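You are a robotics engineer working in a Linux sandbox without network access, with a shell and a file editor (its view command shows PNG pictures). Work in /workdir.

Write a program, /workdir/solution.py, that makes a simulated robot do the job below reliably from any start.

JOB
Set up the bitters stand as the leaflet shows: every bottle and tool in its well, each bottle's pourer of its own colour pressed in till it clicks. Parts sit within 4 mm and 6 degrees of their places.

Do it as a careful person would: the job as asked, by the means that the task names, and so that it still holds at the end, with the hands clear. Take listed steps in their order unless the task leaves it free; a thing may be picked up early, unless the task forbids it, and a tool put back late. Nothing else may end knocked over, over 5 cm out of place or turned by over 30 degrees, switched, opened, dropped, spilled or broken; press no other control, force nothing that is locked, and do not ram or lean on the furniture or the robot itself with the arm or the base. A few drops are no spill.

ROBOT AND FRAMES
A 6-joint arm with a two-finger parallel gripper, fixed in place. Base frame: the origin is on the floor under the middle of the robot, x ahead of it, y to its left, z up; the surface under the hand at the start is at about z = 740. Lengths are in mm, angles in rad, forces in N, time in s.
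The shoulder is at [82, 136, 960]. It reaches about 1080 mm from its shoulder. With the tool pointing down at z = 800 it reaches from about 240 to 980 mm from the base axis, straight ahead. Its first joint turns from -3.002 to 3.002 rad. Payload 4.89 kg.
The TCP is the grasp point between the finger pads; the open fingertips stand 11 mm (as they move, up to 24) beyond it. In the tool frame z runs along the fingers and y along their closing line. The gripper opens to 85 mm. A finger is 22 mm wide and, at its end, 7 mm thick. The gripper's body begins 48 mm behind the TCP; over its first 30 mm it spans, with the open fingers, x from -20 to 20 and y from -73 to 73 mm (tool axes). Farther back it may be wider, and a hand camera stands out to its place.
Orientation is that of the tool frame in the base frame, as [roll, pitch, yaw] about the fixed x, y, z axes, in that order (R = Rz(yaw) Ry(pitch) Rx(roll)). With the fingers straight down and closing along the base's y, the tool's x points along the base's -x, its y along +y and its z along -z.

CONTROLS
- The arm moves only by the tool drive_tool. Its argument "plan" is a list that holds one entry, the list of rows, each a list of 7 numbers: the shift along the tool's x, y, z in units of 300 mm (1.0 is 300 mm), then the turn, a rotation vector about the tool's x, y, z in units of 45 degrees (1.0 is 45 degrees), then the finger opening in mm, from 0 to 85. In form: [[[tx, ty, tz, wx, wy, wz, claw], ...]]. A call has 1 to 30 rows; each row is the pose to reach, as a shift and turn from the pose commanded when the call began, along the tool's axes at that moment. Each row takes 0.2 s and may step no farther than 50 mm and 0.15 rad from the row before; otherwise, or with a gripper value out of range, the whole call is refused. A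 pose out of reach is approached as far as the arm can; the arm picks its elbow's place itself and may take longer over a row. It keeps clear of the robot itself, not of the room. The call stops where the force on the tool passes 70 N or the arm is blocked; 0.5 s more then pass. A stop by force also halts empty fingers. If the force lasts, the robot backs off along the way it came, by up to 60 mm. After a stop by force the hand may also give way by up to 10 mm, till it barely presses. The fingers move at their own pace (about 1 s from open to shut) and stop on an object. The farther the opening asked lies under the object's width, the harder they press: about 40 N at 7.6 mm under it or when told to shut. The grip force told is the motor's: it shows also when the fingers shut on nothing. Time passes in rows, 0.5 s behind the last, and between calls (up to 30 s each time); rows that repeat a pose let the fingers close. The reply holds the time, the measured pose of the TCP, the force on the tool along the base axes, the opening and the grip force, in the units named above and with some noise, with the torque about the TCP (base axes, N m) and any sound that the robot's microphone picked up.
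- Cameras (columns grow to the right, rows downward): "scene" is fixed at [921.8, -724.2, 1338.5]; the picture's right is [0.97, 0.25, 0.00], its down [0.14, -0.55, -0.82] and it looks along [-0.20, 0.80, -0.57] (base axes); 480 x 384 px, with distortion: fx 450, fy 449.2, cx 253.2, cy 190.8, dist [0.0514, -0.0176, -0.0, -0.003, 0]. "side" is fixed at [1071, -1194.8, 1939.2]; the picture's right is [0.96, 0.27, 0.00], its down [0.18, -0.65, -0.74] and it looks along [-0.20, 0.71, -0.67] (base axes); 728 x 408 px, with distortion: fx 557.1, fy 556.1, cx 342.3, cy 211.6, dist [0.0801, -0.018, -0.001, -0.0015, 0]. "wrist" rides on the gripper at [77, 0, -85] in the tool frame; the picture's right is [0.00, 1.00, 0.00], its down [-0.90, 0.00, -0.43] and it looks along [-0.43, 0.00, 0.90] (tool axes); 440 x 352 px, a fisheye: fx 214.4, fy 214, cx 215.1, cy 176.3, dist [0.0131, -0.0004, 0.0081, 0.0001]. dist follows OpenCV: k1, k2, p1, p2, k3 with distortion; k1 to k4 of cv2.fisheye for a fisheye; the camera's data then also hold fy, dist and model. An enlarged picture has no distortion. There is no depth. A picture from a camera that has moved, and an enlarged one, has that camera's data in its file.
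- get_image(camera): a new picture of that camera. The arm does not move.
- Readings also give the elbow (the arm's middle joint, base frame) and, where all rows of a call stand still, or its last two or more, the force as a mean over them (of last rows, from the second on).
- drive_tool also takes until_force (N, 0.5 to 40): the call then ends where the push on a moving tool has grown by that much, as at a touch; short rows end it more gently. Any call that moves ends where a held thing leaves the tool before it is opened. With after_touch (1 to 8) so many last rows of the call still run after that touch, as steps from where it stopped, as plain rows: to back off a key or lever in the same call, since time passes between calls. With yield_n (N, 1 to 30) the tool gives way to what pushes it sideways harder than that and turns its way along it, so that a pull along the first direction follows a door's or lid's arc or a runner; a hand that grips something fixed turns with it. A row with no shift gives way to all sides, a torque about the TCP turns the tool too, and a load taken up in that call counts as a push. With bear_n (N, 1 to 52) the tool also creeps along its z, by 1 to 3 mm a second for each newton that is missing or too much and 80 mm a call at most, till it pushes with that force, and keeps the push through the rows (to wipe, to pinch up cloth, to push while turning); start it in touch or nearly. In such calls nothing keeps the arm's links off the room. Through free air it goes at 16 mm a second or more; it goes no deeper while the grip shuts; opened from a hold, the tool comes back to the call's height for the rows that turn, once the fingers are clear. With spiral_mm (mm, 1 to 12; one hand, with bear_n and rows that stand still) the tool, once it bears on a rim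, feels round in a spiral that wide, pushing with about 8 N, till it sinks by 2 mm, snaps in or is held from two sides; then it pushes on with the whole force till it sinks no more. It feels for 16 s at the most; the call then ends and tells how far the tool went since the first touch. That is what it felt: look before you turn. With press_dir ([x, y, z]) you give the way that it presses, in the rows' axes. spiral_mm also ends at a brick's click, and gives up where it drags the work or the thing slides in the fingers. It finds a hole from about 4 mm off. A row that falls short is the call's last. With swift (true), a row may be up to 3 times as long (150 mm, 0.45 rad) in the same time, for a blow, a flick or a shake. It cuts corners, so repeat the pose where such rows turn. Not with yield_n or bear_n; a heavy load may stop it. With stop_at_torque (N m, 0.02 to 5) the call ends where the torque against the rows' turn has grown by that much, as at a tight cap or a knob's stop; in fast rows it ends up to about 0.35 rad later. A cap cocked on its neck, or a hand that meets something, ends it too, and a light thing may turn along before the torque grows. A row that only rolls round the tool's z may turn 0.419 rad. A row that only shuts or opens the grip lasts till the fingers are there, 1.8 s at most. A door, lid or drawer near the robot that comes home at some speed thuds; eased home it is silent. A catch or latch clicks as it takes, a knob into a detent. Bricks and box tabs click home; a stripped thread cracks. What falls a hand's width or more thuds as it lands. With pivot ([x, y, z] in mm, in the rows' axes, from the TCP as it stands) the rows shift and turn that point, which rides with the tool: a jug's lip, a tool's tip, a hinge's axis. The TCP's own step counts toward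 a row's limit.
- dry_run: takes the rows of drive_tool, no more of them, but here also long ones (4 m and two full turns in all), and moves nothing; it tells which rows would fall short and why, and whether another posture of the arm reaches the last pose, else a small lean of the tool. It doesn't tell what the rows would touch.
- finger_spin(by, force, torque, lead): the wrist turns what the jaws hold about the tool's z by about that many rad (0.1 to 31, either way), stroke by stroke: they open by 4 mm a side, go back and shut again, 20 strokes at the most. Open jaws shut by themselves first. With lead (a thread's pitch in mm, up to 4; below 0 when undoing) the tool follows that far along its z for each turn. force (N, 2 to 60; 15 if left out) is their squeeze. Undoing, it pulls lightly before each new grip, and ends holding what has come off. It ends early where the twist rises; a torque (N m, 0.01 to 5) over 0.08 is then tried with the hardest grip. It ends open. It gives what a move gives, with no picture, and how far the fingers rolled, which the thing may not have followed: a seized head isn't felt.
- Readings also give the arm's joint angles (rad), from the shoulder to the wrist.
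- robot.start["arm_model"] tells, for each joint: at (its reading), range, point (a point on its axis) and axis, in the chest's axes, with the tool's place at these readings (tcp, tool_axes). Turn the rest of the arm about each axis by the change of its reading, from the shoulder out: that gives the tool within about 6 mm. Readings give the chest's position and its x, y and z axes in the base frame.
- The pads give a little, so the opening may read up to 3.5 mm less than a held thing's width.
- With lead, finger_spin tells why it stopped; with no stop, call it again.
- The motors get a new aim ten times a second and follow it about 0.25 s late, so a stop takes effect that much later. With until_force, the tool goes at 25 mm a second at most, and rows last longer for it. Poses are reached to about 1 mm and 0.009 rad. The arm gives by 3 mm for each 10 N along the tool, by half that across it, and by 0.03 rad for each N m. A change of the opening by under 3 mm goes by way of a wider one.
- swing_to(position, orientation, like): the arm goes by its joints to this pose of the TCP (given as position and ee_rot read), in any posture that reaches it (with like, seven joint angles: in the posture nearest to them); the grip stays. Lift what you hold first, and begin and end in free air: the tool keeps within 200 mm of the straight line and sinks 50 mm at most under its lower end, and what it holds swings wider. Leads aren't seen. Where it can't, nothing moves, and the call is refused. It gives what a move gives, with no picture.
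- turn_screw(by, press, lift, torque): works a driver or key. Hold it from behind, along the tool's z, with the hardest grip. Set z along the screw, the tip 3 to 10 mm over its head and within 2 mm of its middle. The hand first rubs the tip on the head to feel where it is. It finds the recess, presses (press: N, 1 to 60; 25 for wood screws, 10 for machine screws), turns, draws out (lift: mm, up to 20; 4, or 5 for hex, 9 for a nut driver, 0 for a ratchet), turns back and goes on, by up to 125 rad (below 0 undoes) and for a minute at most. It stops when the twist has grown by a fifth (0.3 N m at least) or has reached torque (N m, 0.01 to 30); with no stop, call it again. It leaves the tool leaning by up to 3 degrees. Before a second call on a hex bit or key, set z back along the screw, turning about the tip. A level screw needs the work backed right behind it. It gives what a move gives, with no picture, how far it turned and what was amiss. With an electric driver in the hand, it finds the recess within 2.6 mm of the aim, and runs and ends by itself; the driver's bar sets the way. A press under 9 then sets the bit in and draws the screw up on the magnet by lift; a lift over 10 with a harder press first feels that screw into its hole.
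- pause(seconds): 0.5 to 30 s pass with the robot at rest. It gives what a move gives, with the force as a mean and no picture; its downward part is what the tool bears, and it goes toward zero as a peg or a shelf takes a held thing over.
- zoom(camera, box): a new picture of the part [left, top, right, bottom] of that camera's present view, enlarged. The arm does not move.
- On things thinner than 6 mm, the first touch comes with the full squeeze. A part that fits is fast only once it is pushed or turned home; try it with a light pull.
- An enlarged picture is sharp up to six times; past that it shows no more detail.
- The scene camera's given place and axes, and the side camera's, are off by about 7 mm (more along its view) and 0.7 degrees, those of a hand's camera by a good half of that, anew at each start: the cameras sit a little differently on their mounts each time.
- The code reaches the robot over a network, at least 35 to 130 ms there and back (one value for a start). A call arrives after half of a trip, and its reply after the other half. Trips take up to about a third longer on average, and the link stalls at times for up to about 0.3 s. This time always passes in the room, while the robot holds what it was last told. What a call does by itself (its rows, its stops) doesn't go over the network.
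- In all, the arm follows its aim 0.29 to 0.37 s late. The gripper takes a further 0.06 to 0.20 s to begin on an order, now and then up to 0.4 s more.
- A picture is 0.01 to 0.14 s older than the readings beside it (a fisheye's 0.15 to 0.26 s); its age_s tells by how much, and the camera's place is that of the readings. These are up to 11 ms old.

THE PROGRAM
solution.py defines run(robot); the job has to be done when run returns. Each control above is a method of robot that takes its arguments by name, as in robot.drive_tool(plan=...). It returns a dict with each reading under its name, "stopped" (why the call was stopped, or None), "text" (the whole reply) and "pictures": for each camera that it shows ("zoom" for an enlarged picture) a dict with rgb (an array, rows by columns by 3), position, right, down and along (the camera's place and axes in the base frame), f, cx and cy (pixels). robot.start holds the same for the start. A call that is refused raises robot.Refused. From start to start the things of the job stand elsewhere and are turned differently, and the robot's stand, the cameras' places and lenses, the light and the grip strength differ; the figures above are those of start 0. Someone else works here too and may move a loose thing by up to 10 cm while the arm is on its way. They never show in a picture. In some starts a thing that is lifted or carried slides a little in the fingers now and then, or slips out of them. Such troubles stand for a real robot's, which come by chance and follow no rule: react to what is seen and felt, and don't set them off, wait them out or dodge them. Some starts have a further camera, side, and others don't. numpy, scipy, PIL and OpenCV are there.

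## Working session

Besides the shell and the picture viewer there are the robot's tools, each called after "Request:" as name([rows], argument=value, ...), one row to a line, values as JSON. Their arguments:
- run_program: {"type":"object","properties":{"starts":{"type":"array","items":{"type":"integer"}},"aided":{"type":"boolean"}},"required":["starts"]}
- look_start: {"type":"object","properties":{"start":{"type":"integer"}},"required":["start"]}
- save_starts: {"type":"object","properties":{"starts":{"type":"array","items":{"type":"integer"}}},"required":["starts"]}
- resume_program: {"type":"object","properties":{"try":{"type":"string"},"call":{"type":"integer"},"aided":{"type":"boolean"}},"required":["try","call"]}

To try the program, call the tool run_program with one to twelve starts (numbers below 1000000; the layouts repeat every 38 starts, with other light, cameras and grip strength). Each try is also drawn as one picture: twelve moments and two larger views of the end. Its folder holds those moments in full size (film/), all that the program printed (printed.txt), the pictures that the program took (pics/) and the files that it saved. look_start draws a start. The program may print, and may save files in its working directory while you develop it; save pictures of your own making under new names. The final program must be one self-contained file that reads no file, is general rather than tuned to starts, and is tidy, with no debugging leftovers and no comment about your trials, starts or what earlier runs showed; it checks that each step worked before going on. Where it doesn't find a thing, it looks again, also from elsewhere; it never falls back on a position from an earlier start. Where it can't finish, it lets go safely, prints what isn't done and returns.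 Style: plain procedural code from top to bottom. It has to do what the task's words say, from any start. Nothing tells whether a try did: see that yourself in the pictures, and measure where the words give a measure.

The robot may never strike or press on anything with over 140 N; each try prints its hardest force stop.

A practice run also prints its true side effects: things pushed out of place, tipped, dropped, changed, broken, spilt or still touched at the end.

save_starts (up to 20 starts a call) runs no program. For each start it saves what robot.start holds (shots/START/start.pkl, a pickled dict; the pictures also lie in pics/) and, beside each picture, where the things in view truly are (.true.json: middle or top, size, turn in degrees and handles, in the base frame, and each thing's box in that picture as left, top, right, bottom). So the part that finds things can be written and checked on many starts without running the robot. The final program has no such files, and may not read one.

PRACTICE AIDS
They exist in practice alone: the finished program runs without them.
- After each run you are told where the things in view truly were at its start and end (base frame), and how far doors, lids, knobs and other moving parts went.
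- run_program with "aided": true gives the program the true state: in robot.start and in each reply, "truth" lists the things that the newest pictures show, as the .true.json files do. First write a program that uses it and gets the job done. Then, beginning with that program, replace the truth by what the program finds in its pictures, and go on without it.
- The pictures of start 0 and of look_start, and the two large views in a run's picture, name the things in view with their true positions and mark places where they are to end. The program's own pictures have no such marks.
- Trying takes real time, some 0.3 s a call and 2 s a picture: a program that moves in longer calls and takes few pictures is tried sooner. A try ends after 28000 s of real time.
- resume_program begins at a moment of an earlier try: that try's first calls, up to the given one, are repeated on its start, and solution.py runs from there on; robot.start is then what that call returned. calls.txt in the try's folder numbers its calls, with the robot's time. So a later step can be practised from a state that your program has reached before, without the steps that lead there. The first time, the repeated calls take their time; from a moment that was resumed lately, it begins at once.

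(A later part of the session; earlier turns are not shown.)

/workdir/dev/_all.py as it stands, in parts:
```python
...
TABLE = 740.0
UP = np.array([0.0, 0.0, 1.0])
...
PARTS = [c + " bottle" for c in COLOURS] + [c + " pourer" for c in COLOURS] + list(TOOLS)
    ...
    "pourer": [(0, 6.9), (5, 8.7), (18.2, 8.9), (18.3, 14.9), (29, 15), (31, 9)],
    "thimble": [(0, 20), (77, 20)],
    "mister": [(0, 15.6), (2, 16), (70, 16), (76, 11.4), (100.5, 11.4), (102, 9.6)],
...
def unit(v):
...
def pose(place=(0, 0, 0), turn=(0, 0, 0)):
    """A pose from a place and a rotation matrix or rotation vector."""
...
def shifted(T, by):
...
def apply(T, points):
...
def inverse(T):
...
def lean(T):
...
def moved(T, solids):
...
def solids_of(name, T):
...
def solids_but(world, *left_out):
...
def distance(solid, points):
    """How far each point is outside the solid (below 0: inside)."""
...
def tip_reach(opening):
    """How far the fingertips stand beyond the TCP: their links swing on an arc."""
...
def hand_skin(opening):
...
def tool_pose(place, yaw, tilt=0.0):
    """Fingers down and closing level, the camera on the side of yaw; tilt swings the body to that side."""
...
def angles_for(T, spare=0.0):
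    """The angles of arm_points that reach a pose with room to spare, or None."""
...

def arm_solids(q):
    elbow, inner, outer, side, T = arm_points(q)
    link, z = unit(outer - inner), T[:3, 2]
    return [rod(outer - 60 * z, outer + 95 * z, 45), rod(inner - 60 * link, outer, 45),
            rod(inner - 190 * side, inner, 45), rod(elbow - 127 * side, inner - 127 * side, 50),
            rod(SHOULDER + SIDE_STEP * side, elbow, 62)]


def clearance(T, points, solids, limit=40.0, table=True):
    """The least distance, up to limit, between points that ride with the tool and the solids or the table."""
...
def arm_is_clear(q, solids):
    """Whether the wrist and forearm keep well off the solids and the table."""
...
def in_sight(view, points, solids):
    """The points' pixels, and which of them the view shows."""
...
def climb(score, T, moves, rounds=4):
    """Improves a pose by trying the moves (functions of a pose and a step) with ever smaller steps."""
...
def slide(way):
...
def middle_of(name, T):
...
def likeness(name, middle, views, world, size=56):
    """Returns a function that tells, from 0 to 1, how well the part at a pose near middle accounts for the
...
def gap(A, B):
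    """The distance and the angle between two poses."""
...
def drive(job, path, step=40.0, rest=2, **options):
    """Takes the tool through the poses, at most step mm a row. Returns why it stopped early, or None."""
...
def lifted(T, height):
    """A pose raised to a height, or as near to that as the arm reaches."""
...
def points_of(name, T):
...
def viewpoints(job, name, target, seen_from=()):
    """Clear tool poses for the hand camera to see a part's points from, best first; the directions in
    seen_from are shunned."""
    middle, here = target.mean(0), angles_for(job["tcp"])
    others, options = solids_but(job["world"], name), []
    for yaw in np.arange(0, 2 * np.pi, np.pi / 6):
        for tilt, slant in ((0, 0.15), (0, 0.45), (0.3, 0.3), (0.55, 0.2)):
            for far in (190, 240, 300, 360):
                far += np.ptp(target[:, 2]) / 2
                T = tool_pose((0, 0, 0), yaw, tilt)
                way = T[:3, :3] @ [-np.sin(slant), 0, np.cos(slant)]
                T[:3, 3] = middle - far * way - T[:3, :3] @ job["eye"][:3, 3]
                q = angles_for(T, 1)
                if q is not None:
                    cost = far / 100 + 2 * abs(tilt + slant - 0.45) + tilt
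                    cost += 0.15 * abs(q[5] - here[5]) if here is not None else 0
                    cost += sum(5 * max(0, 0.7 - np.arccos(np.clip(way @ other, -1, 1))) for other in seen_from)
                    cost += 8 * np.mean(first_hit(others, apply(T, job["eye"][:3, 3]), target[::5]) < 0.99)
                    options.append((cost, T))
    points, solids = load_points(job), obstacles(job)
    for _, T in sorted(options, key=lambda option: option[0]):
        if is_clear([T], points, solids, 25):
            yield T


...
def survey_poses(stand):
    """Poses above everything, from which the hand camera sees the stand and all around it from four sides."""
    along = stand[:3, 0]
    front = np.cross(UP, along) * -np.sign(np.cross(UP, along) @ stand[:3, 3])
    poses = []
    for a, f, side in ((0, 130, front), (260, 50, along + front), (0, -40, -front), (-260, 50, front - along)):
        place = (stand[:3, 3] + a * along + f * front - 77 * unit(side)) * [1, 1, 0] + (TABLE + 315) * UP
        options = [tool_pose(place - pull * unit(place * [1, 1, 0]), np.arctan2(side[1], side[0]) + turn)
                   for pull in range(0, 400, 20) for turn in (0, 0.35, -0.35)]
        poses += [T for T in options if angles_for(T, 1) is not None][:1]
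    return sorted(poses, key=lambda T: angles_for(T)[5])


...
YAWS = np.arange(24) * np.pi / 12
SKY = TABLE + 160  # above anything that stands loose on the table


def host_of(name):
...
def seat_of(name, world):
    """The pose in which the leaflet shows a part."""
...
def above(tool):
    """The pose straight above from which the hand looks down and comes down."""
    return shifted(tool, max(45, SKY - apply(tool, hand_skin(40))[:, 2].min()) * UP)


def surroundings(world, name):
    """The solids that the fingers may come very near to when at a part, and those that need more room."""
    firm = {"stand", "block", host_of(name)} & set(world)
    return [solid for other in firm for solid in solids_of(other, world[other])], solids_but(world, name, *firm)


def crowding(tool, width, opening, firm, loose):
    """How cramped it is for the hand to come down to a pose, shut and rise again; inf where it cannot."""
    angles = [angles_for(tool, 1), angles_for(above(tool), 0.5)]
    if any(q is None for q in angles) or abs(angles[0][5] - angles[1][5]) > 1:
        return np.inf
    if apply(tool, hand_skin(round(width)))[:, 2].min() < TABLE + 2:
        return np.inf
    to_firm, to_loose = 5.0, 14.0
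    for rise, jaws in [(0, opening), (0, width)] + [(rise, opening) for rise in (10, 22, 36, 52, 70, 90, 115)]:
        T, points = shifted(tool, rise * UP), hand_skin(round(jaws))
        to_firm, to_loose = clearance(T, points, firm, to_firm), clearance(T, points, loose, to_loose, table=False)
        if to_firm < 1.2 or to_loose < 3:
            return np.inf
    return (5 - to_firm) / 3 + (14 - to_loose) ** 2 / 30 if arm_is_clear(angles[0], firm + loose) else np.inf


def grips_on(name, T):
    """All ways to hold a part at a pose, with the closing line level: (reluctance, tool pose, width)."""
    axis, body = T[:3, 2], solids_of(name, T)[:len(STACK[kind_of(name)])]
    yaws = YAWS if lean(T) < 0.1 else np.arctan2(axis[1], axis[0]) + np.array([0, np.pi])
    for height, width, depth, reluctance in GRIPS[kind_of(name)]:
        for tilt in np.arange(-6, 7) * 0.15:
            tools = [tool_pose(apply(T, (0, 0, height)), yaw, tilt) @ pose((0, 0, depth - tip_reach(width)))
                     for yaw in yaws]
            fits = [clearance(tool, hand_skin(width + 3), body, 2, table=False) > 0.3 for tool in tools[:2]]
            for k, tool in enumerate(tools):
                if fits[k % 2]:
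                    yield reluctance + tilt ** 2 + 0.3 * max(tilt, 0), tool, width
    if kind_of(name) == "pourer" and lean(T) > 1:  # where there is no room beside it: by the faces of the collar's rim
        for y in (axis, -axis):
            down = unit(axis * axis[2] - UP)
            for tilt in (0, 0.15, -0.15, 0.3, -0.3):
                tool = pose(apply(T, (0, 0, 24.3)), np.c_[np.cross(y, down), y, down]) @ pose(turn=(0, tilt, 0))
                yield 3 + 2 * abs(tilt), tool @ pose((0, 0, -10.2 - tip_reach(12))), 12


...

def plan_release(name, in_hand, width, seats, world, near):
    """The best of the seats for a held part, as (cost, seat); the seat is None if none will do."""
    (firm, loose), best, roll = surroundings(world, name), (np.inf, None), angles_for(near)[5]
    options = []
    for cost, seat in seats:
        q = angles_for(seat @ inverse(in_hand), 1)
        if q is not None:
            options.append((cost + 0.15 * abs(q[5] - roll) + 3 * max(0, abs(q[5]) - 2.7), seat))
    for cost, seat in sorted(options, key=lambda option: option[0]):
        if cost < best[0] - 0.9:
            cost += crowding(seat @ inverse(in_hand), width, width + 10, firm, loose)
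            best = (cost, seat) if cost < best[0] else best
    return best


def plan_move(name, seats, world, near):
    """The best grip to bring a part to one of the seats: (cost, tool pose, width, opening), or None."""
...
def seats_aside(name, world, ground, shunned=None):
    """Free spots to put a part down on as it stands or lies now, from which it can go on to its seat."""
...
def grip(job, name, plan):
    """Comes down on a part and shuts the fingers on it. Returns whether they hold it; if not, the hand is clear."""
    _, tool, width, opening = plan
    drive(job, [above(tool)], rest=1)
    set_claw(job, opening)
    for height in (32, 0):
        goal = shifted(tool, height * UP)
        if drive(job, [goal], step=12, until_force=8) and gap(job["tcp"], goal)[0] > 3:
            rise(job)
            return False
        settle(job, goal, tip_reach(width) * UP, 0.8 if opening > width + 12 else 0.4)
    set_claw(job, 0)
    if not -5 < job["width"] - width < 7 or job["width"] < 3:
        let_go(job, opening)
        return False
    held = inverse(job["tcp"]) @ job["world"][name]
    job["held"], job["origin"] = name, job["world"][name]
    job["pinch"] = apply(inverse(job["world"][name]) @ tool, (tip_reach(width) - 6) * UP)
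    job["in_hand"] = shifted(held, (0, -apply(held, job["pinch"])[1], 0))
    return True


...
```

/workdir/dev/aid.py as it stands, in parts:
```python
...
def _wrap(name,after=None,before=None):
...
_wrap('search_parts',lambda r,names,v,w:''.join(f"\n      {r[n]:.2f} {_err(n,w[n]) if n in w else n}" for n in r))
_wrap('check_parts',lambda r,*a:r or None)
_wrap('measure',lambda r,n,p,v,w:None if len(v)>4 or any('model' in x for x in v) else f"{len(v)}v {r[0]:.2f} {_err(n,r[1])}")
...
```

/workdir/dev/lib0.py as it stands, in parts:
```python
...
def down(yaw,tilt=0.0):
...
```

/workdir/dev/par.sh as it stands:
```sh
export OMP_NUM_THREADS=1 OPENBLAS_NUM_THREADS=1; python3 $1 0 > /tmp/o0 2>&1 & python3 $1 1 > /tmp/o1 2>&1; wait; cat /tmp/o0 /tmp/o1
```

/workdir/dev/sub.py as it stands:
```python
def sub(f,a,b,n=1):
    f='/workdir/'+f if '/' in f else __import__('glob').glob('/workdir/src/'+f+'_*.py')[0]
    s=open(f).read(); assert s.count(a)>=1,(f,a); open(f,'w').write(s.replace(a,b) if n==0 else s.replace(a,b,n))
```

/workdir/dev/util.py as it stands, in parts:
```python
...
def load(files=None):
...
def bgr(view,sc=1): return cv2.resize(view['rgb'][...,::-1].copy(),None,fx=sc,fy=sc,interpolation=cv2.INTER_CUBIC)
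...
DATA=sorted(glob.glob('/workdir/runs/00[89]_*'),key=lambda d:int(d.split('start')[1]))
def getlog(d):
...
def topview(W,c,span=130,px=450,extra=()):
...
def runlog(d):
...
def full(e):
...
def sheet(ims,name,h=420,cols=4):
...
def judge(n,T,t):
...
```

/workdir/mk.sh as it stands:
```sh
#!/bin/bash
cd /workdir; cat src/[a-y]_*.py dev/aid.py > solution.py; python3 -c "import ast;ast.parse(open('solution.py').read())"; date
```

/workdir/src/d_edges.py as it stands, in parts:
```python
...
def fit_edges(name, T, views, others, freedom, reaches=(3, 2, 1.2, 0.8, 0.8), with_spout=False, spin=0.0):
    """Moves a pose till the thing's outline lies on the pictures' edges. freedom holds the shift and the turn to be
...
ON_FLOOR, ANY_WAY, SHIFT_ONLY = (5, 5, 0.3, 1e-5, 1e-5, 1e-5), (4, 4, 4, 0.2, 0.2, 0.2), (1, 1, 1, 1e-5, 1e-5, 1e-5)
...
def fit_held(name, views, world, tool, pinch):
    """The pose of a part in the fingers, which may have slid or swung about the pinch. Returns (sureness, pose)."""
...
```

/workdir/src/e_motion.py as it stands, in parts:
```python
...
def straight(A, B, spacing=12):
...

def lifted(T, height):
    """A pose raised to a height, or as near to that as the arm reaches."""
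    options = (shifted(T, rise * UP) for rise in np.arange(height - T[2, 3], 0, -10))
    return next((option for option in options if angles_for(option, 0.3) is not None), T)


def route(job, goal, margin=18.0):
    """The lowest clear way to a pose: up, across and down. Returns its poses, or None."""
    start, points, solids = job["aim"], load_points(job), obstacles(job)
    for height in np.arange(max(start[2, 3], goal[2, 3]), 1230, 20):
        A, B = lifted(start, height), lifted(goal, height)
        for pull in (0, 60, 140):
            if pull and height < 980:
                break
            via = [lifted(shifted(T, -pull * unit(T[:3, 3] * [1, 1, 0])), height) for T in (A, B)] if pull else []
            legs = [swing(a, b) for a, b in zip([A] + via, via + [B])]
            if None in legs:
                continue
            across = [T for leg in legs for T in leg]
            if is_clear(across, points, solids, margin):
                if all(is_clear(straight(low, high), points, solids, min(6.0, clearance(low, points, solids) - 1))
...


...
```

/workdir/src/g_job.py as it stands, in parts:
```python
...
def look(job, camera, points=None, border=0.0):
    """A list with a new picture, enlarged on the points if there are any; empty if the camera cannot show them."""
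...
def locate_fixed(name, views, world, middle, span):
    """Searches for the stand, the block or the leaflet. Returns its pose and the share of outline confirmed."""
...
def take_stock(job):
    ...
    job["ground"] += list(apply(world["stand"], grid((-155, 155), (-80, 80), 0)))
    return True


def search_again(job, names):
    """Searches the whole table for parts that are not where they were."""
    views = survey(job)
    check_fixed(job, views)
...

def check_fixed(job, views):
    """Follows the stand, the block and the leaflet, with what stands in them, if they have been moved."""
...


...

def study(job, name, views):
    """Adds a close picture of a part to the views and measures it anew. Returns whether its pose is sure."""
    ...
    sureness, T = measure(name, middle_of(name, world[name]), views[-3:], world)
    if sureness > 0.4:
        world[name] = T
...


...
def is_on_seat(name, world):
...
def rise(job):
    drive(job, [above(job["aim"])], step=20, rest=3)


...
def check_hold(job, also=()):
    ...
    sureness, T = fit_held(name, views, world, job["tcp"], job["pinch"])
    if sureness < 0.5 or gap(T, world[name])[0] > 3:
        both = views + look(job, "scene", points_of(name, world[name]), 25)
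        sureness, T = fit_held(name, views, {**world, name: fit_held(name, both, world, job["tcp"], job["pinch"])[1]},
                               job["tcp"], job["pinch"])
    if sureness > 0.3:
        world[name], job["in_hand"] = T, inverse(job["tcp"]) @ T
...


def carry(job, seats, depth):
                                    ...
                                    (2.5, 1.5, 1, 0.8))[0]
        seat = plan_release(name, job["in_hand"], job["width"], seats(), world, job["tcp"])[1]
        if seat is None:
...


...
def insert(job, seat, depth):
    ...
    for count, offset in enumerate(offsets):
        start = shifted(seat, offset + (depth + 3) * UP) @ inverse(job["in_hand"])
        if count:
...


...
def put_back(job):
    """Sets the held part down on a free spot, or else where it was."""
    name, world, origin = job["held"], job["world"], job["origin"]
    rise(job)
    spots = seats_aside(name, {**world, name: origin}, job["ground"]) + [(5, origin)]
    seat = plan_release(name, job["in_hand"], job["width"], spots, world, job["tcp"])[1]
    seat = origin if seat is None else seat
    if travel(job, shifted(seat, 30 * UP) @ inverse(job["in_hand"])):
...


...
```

View /workdir/v/a1.png

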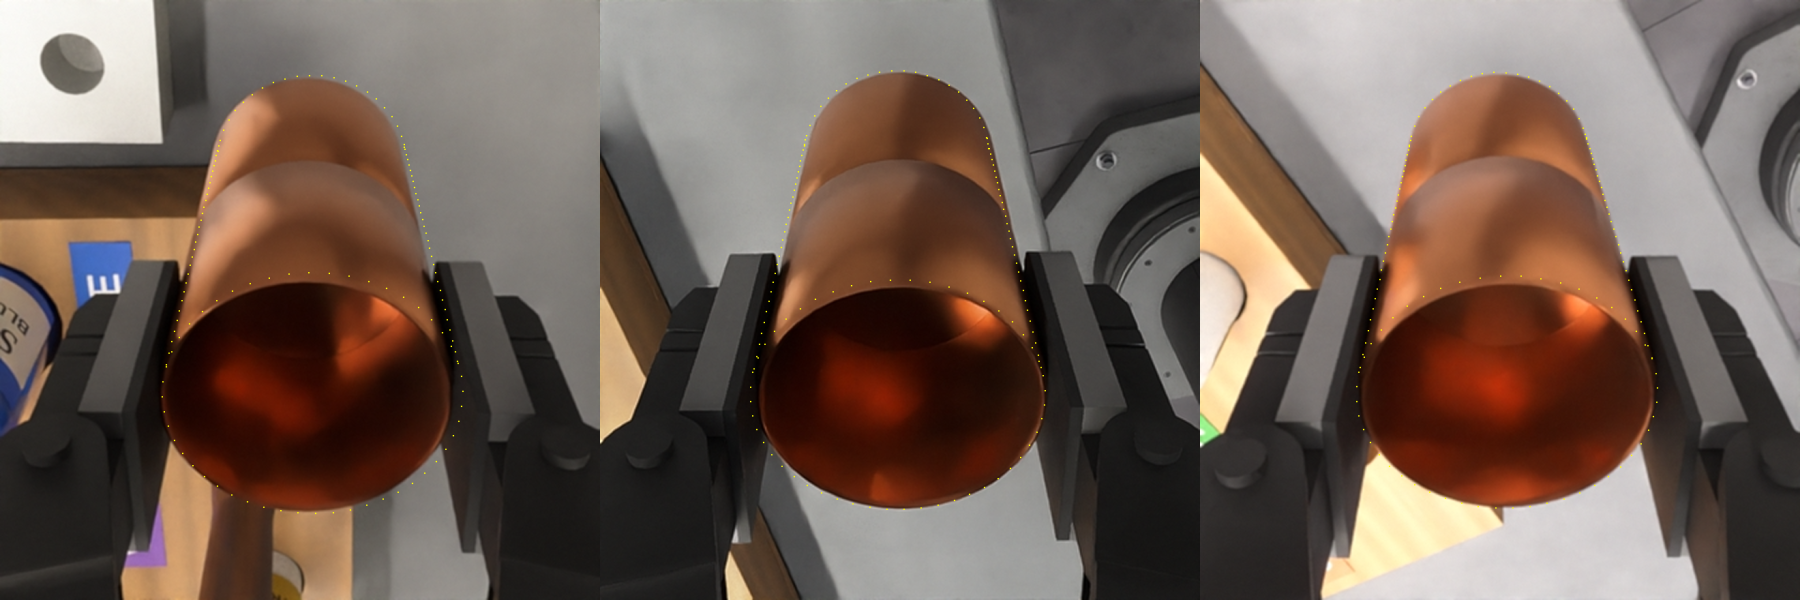

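```bash
cd /workdir/dev && python3 - <<'EOF'
from sub import sub
sub('a','"thimble": [(0, 20), (77, 20)],','"thimble": [(0, 19.8), (76, 19.8), (77, 19.3)],')
sub('f','''def crowding(tool, width, opening, firm, loose):''','''def crowding(tool, width, opening, firm, loose, slack=0.0):''')
sub('f','''    angles = [angles_for(tool, 1), angles_for(above(tool), 0.5)]''','''    angles = [angles_for(tool, 1 - slack / 2), angles_for(above(tool), 0.5 - slack / 4)]''')
sub('f','''[:, 2].min() < TABLE + 2:''','''[:, 2].min() < TABLE + 2 - slack:''')
sub('f','''        if to_firm < 1.2 or to_loose < 3:''','''        if to_firm < 1.2 - slack or to_loose < 3 - slack:''')
sub('f','''def plan_release(name, in_hand, width, seats, world, near):
    """The best of the seats for a held part, as (cost, seat); the seat is None if none will do."""
    (firm, loose), best, roll = surroundings(world, name), (np.inf, None), angles_for(near)[5]
''','''def plan_release(name, in_hand, width, seats, world, near, slack=0.0):
    """The best of the seats for a held part, as (cost, seat); the seat is None if none will do."""
    (firm, loose), best, roll = surroundings(world, name), (np.inf, None), roll_at(near)
''')
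sub('f','''        q = angles_for(seat @ inverse(in_hand), 1)
''','''        q = angles_for(seat @ inverse(in_hand), 1 - slack / 2)
''')
sub('f','''width, width + 10, firm, loose)''','''width, width + 10, firm, loose, slack)''')
sub('a','''def arm_solids(q):''','''def roll_at(T):
    q = angles_for(T)
    return 0.0 if q is None else q[5]


def arm_solids(q):''')
sub('e','''    middle, here = target.mean(0), angles_for(job["tcp"])
''','''    middle, roll = target.mean(0), roll_at(job["tcp"])
''')
sub('e','''                    cost = far / 100 + 2 * abs(tilt + slant - 0.45) + tilt
                    cost += 0.15 * abs(q[5] - here[5]) if here is not None else 0
''','''                    cost = far / 100 + 2 * abs(tilt + slant - 0.45) + tilt + 0.15 * abs(q[5] - roll)
''')
sub('e','key=lambda T: angles_for(T)[5])','key=roll_at)')
sub('g','''    drive(job, [above(job["aim"])], step=20, rest=3)''','''    drive(job, [lifted(job["aim"], above(job["aim"])[2, 3])], step=20, rest=3)''')
sub('g','''    if sureness < 0.5 or gap(T, world[name])[0] > 3:
        both = views + look(job, "scene", points_of(name, world[name]), 25)
        sureness, T = fit_held(name, views, {**world, name: fit_held(name, both, world, job["tcp"], job["pinch"])[1]},
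                               job["tcp"], job["pinch"])
    if sureness > 0.3:''','''    if sureness > 0.4:''')
sub('g','''seats(), world, job["tcp"])[1]''','''seats(), world, job["tcp"], 1.6)[1]''')
sub('g','''spots, world, job["tcp"])[1]
    seat = origin''','''spots, world, job["tcp"], 1.6)[1]
    seat = origin''')
sub('g','(depth + 3) * UP','(depth + 6) * UP',0)
sub('g','''    name, world, origin = job["held"], job["world"], job["origin"]
    rise(job)
''','''    name, world, origin = job["held"], job["world"], job["origin"]
''')
sub('g','''            return True
    return False


def press''','''            return True
    rise(job)
    return False


def press''')
s=open('/workdir/src/g_job.py').read()
a=s.index('def check_fixed'); b=s.index('def study')
s=s[:a]+'''def shown(name, T, views, world):
    """The largest share of a thing's upper side that one of the views shows."""
    points = points_of(name, T)
    points = points[points[:, 2] >= np.median(points[:, 2])]
    return [in_sight(view, points + UP, solids_but(world, name))[1].mean() for view in views]


def check_fixed(job, views):
    """Follows the stand, the block and the leaflet, with what stands in them, if they have been moved."""
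    world = job["world"]
    for name in [name for name in world if name not in PARTS and sum(shown(name, world[name], views, world)) > 1.2]:
        share = fit_edges(name, world[name], views, solids_but(world, name), (1, 1, 1e-3, 1e-5, 1e-5, 0.005), (3, 2))[1]
        if share < 0.35:
            T, better = locate_fixed(name, views, world, world[name][:3, 3], 130)
            if better > 0.6 and sum(shown(name, T, views, world)) > 1.2 and gap(T, world[name])[1] < 0.8:
                body, change = solids_of(name, world[name])[0], T @ inverse(world[name])
                for other in [name] + [part for part in PARTS if part in world and part != job["held"]]:
                    if other == name or distance(body, world[other][None, :3, 3] * [1, 1, 0] + (TABLE + 9) * UP)[0] < 0:
                        world[other] = change @ world[other]


def check_parts(job, views):
    """The loose parts that the views do not show where they were."""
    world, lost = job["world"], []
    for name in PARTS:
        if name in world and name != job["held"] and name not in job["seated"]:
            open_views = [view for view, share in zip(views, shown(name, world[name], views, world)) if share > 0.7]
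            score = likeness(name, middle_of(name, world[name]), open_views, world)
            here = score(world[name])
            best, T = climb(lambda T: np.nan_to_num(score(T)), world[name], [slide((8, 0, 0)), slide((0, 8, 0))], 2)
            if here < 0.2 or gap(T, world[name])[0] > 10 and best > here + 0.2:
                lost.append(name)
    return lost


def stand_has_moved(views, world):
    views = [view for view, share in zip(views, shown("stand", world["stand"], views, world)) if share > 0.5]
    others = solids_but(world, "stand")
    return bool(views) and fit_edges("stand", world["stand"], views, others, SHIFT_ONLY, (3, 2))[1] < 0.35


def watch(job, cameras=("wrist", "scene")):
    """Looks round for things that have been moved and finds them again. Returns whether there were any."""
    world, before = job["world"], dict(job["world"])
    views = [view for camera in cameras for view in look(job, camera)]
    lost = check_parts(job, views)
    if lost or stand_has_moved(views, world):
        search_again(job, lost)
    return any(gap(before[name], world[name])[0] > 6 for name in before if name != job["held"])


'''+s[b:]
s=s.replace('"""The largest share of a thing\'s upper side that one of the views shows."""','"""The share of a thing\'s upper half that each of the views shows."""')
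open('/workdir/src/g_job.py','w').write(s)
sub('dev/aid.py',"_wrap('check_parts'","_wrap('stand_has_moved',lambda r,*a:r or None)\n_wrap('check_parts'")
EOF
cat > t14.py <<'EOF'
# false alarms of the watch on logged whole pictures
from util import *
import itertools
k=int(sys.argv[1])
for pat in (["010","012_start3","012_start0"],["012_start7","012_start17"])[k]:
    L=runlog(pat); fixed={n:L[14]['world'][n] for n in ('leaflet','block') if n in L[14]['world']}; out=[]; N=0; t0=time.time()
    for i,e in enumerate(L):
        if 'model' not in e or e['call']<20 or e['camera']!='wrist': continue
        V=[full(e)]+([full(L[i+1])] if L[i+1]['camera']=='scene' and 'model' in L[i+1] else [])
        W={**e['world'],**fixed}; job=dict(world=W,held=e['held'],seated={n for n in PARTS if is_on_seat(n,W)}); N+=1
        lost=check_parts(job,V)
        if lost: out.append((e['call'],[(n,judge(n,W[n],e['truth'][n])[0].round().tolist()) for n in lost]))
        if stand_has_moved(V,W): out.append((e['call'],'stand'))
    print(pat,N,round(time.time()-t0),out)
EOF
bash par.sh t14.py
cat > t9.py <<'EOF'
from util import *
d=[d for d in DATA if d.endswith('start2')][0]; D=getlog(d); W=pickle.load(open(d+'/W2.pkl','rb')); n='green pourer'
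print(W[n].round(2),np.degrees(lean(W[n])),apply(inverse(W['stand']),[W[n][:3,3],apply(W[n],(0,0,64))]),apply(inverse(W['stand']),W['block'][:3,3]))
ims=[bgr(v) for v in D['log'] if v['tag']==n]+[topview(W,middle_of(n,W[n]),120,500)]
sheet(ims,'a1',500)
EOF
python3 t9.py
```

```text
010 41 30 []
012_start3 39 22 [(52, [('green bottle', [18.0, 15.0, 0.0])]), (133, [('orange pourer', [-81.0, 48.0, 29.0])]), (392, [('mister', [4.0, -65.0, 113.0])]), (400, [('mister', [4.0, -65.0, 113.0])])]
012_start0 26 16 []
012_start7 40 20 []
012_start17 45 25 []
[[  -0.19   -0.98    0.07  959.16]
 [   0.02    0.07    1.   -108.74]
 [  -0.98    0.19    0.01  754.94]
 [   0.      0.      0.      1.  ]] 89.66861624867849 [[190.26  56.54  14.94]
 [148.36 104.92  15.31]] [260.78  27.17   0.  ]
```

View /workdir/v/a1.png

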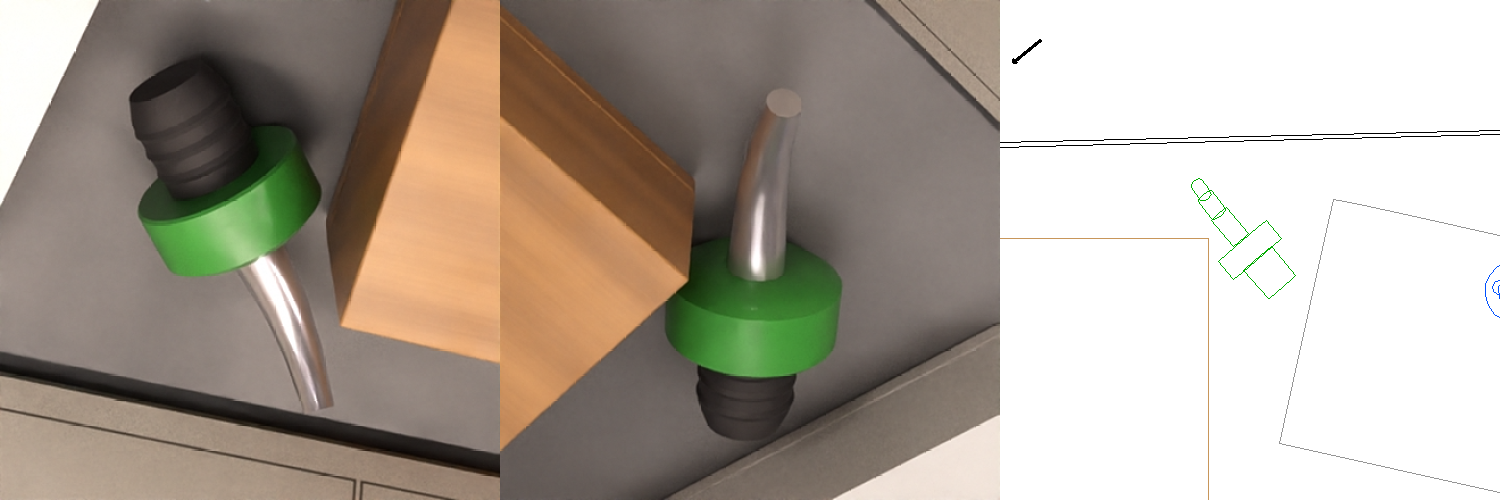

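```bash
cd /workdir/dev && cat > t8.py <<'EOF'
from util import *
d=[d for d in DATA if d.endswith('start2')][0]; W=pickle.load(open(d+'/W2.pkl','rb')); n='green pourer'
for m in PARTS[:5]: W[m]=seat_of(m,W)
firm,loose=surroundings(W,n); near=tool_pose((600,0,1000),np.pi)
ground=[T[:3,3] for k,T in pickle.load(open(d+'/W2.pkl','rb')).items() if k!='leaflet']
for c,tool,w in grips_on(n,W[n]):
    if w!=12: continue
    q=angles_for(tool,1); qa=angles_for(above(tool),.5)
    print(c,tool[:3,2].round(2),q is not None,qa is not None,[round(min(clearance(shifted(tool,z*UP),hand_skin(18),S,20,False) for z in (0,10,22,36,52,70,90,115)),1) for S in (firm,loose)],q is not None and arm_is_clear(q,firm+loose),crowding(tool,12,18,firm,loose))
t=time.time(); A=seats_aside(n,W,ground); print(len(A),time.time()-t,[(round(c,1),s[:2,3].round()) for c,s in A][:4]); print(plan_move(n,A,W,near))
EOF
python3 t8.py
```

```text
3 [ 0.    0.01 -1.  ] True False [np.float64(0.3), np.float64(2.9)] True inf
3.3 [-0.15  0.02 -0.99] False False [np.float64(2.0), np.float64(10.5)] False inf
3.3 [ 0.15 -0.01 -0.99] True True [np.float64(-1.9), np.float64(-0.8)] True inf
3.6 [-0.29  0.03 -0.96] False False [np.float64(3.8), 20] False inf
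3.6 [ 0.3  -0.02 -0.96] True True [np.float64(-3.9), np.float64(-1.9)] True inf
3 [ 0.    0.01 -1.  ] True False [np.float64(0.3), np.float64(4.1)] True inf
3.3 [ 0.15 -0.01 -0.99] True True [np.float64(-1.9), np.float64(-10.9)] True inf
3.3 [-0.15  0.02 -0.99] False False [np.float64(2.0), 20] False inf
3.6 [ 0.3  -0.02 -0.96] True True [np.float64(-3.9), np.float64(-10.5)] True inf
3.6 [-0.29  0.03 -0.96] False False [np.float64(3.8), np.float64(15.6)] False inf
24 39.09445405006409 [(np.float64(1.7), array([ 608., -103.])), (np.float64(0.2), array([ 620., -101.])), (np.float64(0.1), array([629., -93.])), (np.float64(0.0), array([633., -82.]))]
None
```

```bash
cd /workdir/dev && python3 - <<'EOF'
from sub import sub
s=open('/workdir/src/e_motion.py').read()
a=s.index('def lifted'); b=s.index('def route')
s=s[:a]+'''def raised(T, rise):
    """A pose raised by so much; near the end of the arm's reach the wrist leans in as far as it must."""
    sideways = unit(np.cross(T[:3, 3], UP))
    options = (pose(T[:3, 3] + rise * UP, tilt * sideways) @ pose(turn=T[:3, :3]) for tilt in np.arange(0, 0.4, 0.03))
    return next((option for option in options if angles_for(option, 0.5) is not None), shifted(T, rise * UP))


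'''+s[b:]
open('/workdir/src/e_motion.py','w').write(s)
sub('e','''        A, B = lifted(start, height), lifted(goal, height)
''','''        A, B = raised(start, height - start[2, 3]), raised(goal, height - goal[2, 3])
''')
sub('e','''[lifted(shifted(T, -pull * unit(T[:3, 3] * [1, 1, 0])), height) for T''','''[shifted(T, -pull * unit(T[:3, 3] * [1, 1, 0])) for T''')
sub('f','''    """The pose straight above from which the hand looks down and comes down."""
    return shifted(tool, max(45, SKY - apply(tool, hand_skin(40))[:, 2].min()) * UP)''','''    """The pose above from which the hand looks down and comes down."""
    return raised(tool, max(45, SKY - apply(tool, hand_skin(40))[:, 2].min()))''')
sub('f','''angles_for(above(tool), 0.5 - slack / 4)]''','''angles_for(above(tool), 0.5)]''')
sub('f','''    for rise, jaws in [(0, opening), (0, width)] + [(rise, opening) for rise in (10, 22, 36, 52, 70, 90, 115)]:
        T, points = shifted(tool, rise * UP), hand_skin(round(jaws))
''','''    for T, jaws in itertools.chain([(tool, opening), (tool, width)], zip(way_up(tool), itertools.repeat(opening))):
        points = hand_skin(round(jaws))
''')
sub('f','''def surroundings(''','''def way_up(tool):
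    """Poses on the way from the tool's to the one above it."""
    near = raised(tool, NEAR)
    yield from straight(tool, near, 12)
    yield from straight(near, above(tool), 20)


def surroundings(''')
sub('f','''SKY = TABLE + 160  # above anything that stands loose on the table
''','''SKY = TABLE + 160  # above anything that stands loose on the table
NEAR = 32.0  # how far over a part the hand stops to line up
''')
sub('f','''            for tilt in (0, 0.15, -0.15, 0.3, -0.3):
                tool = pose(apply(T, (0, 0, 24.3)), np.c_[np.cross(y, down), y, down]) @ pose(turn=(0, tilt, 0))
                yield 3 + 2 * abs(tilt), tool @ pose((0, 0, -10.2 - tip_reach(12))), 12''','''            for tilt, aside in itertools.product((0, 0.15, -0.15, 0.3, -0.3), (0, 4, -4)):
                tool = pose(apply(T, (0, 0, 24.3)), np.c_[np.cross(y, down), y, down]) @ pose(turn=(0, tilt, 0))
                yield 3 + 2 * abs(tilt) + abs(aside) / 8, tool @ pose((aside, 0, -10.2 - tip_reach(12))), 12''')
sub('g','''[lifted(job["aim"], above(job["aim"])[2, 3])]''','''[raised(job["aim"], NEAR), above(job["aim"])]''')
sub('g','''    for height in (32, 0):
        goal = shifted(tool, height * UP)
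''','''    for goal in (raised(tool, NEAR), tool):
''')
EOF
python3 t8.py; sed -i 's/^ORDER=.*//' t7.py; bash par.sh t7.py
```

```text
3.0 [ 0.    0.01 -1.  ] True True [np.float64(0.3), np.float64(2.9)] True inf
3.5 [ 0.    0.01 -1.  ] True True [np.float64(-2.5), np.float64(5.8)] True inf
3.5 [ 0.    0.01 -1.  ] True True [np.float64(4.3), np.float64(2.1)] True inf
3.3 [-0.15  0.02 -0.99] False True [np.float64(2.0), np.float64(10.5)] False inf
3.8 [-0.15  0.02 -0.99] False True [np.float64(-1.4), np.float64(11.1)] False inf
3.8 [-0.15  0.02 -0.99] False True [np.float64(5.9), np.float64(9.9)] False inf
3.3 [ 0.15 -0.01 -0.99] True True [np.float64(-1.9), np.float64(-0.8)] True inf
3.8 [ 0.15 -0.01 -0.99] True True [np.float64(-4.5), np.float64(-2.8)] True inf
3.8 [ 0.15 -0.01 -0.99] True True [np.float64(0.6), np.float64(0.7)] True inf
3.6 [-0.29  0.03 -0.96] False True [np.float64(3.8), 20] False inf
4.1 [-0.29  0.03 -0.96] False True [np.float64(0.1), 20] False inf
4.1 [-0.29  0.03 -0.96] False False [np.float64(7.7), 20] False inf
3.6 [ 0.3  -0.02 -0.96] True True [np.float64(-3.9), np.float64(-1.9)] True inf
4.1 [ 0.3  -0.02 -0.96] True True [np.float64(-6.2), np.float64(-2.5)] True inf
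4.1 [ 0.3  -0.02 -0.96] True True [np.float64(-2.0), np.float64(-10.7)] True inf
3.0 [ 0.    0.01 -1.  ] True True [np.float64(0.3), np.float64(4.1)] True inf
3.5 [ 0.    0.01 -1.  ] True True [np.float64(4.3), np.float64(8.1)] True 1.4100865660202861
3.5 [ 0.    0.01 -1.  ] True True [np.float64(-2.5), np.float64(0.1)] True inf
3.3 [ 0.15 -0.01 -0.99] True True [np.float64(-1.9), np.float64(-10.9)] True inf
3.8 [ 0.15 -0.01 -0.99] True True [np.float64(0.6), np.float64(-8.1)] True inf
3.8 [ 0.15 -0.01 -0.99] True True [np.float64(-4.5), np.float64(-8.6)] True inf
3.3 [-0.15  0.02 -0.99] False True [np.float64(2.0), 20] False inf
3.8 [-0.15  0.02 -0.99] False True [np.float64(5.9), 20] False inf
3.8 [-0.15  0.02 -0.99] False True [np.float64(-1.4), np.float64(17.6)] False inf
3.6 [ 0.3  -0.02 -0.96] True True [np.float64(-3.9), np.float64(-10.5)] True inf
4.1 [ 0.3  -0.02 -0.96] True True [np.float64(-2.0), np.float64(-9.4)] True inf
4.1 [ 0.3  -0.02 -0.96] True True [np.float64(-6.2), np.float64(-2.5)] True inf
3.6 [-0.29  0.03 -0.96] False True [np.float64(3.8), np.float64(15.6)] False inf
4.1 [-0.29  0.03 -0.96] False False [np.float64(7.7), np.float64(12.9)] False inf
4.1 [-0.29  0.03 -0.96] False True [np.float64(0.1), np.float64(18.3)] False inf
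24 41.52409911155701 [(np.float64(1.7), array([ 608., -103.])), (np.float64(0.2), array([ 620., -101.])), (np.float64(0.1), array([629., -93.])), (np.float64(0.0), array([633., -82.]))]
(np.float64(6.637112173609745), array([[  1.  ,  -0.07,   0.  , 964.88],
       [ -0.07,  -1.  ,   0.01, -84.99],
       [  0.  ,  -0.01,  -1.  , 789.78],
       [  0.  ,   0.  ,   0.  ,   1.  ]]), 12, 30)
0 11 
   purple pourer cost 7.6 lean 66 w30+18 tilt 17 49 twist 75 at [839.  82.]
3 8
7 34 
   purple pourer cost 4.2 lean 89 w12+18 tilt 9 9 twist 174 at [461. 156.] ASIDE 
   purple pourer cost 4.6 lean 90 w30+18 tilt 52 38 twist 0 at [665. -33.]
10 7
15 9
20 11
37 11 
   green pourer cost 6.3 lean 37 w30+18 tilt 9 46 twist 0 at [607.  89.]
2 60 
   green pourer cost 6.6 lean 90 w12+18 tilt 0 0 twist -49 at [633. -82.] ASIDE 
   green pourer cost 4.9 lean 90 w30+18 tilt 52 38 twist 0 at [784.  40.] 
   blue pourer cost 6.4 lean 0 w9+18 tilt 26 26 twist 0 at [894. -70.]
4 56 
   blue pourer cost 0.7 lean 88 w30+18 tilt 0 2 twist -56 at [533. 255.] ASIDE 
   blue pourer cost 4.8 lean 90 w30+18 tilt 52 38 twist 0 at [753.   2.]
8 7
13 39 
   green pourer cost 1.0 lean 85 w30+18 tilt 0 5 twist -41 at [583. 262.] ASIDE 
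   green pourer cost 4.6 lean 90 w30+18 tilt 52 38 twist 0 at [678.  94.]
17 19 
   purple pourer cost 3.3 lean 89 w30+11 tilt 26 25 twist 134 at [563. 209.] ASIDE 
   purple pourer cost 4.6 lean 90 w30+18 tilt 34 56 twist 0 at [708. -15.] 
   blue pourer cost 8.9 lean 89 w9+18 tilt 52 37 twist 0 at [763. -71.]
23 40 
   green pourer cost 0.9 lean 90 w30+18 tilt 9 8 twist -100 at [457. 120.] ASIDE 
   green pourer cost 6.0 lean 90 w30+18 tilt 52 38 twist 0 at [690. 159.]
```

```bash
cd /workdir/dev && python3 - <<'EOF'
from sub import sub
sub('g','''    lost = check_parts(job, views)
    if lost or stand_has_moved(views, world):
        search_again(job, lost)
    return any(gap(before[name], world[name])[0] > 6 for name in before if name != job["held"])
''','''    doubted = set(check_parts(job, views) + ["stand"] * stand_has_moved(views, world)) - job["hard to see"]
    if doubted:
        search_again(job, doubted - {"stand"})
    found_moved = {name for name in before if gap(before[name], world[name])[0] > 6}
    job["hard to see"] |= doubted - found_moved
    return bool(found_moved)
''')
sub('e','"presses": {}, "greys": {}}','"presses": {}, "greys": {}, "hard to see": set()}')
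sub('g','''    return bool(views) and fit_edges("stand", world["stand"], views, others, SHIFT_ONLY, (3, 2))[1] < 0.35''','''    return bool(views and fit_edges("stand", world["stand"], views, others, SHIFT_ONLY, (3, 2))[1] < 0.35)''')
EOF
cd ..; ./mk.sh
```

```text
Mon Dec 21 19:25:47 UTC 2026
```

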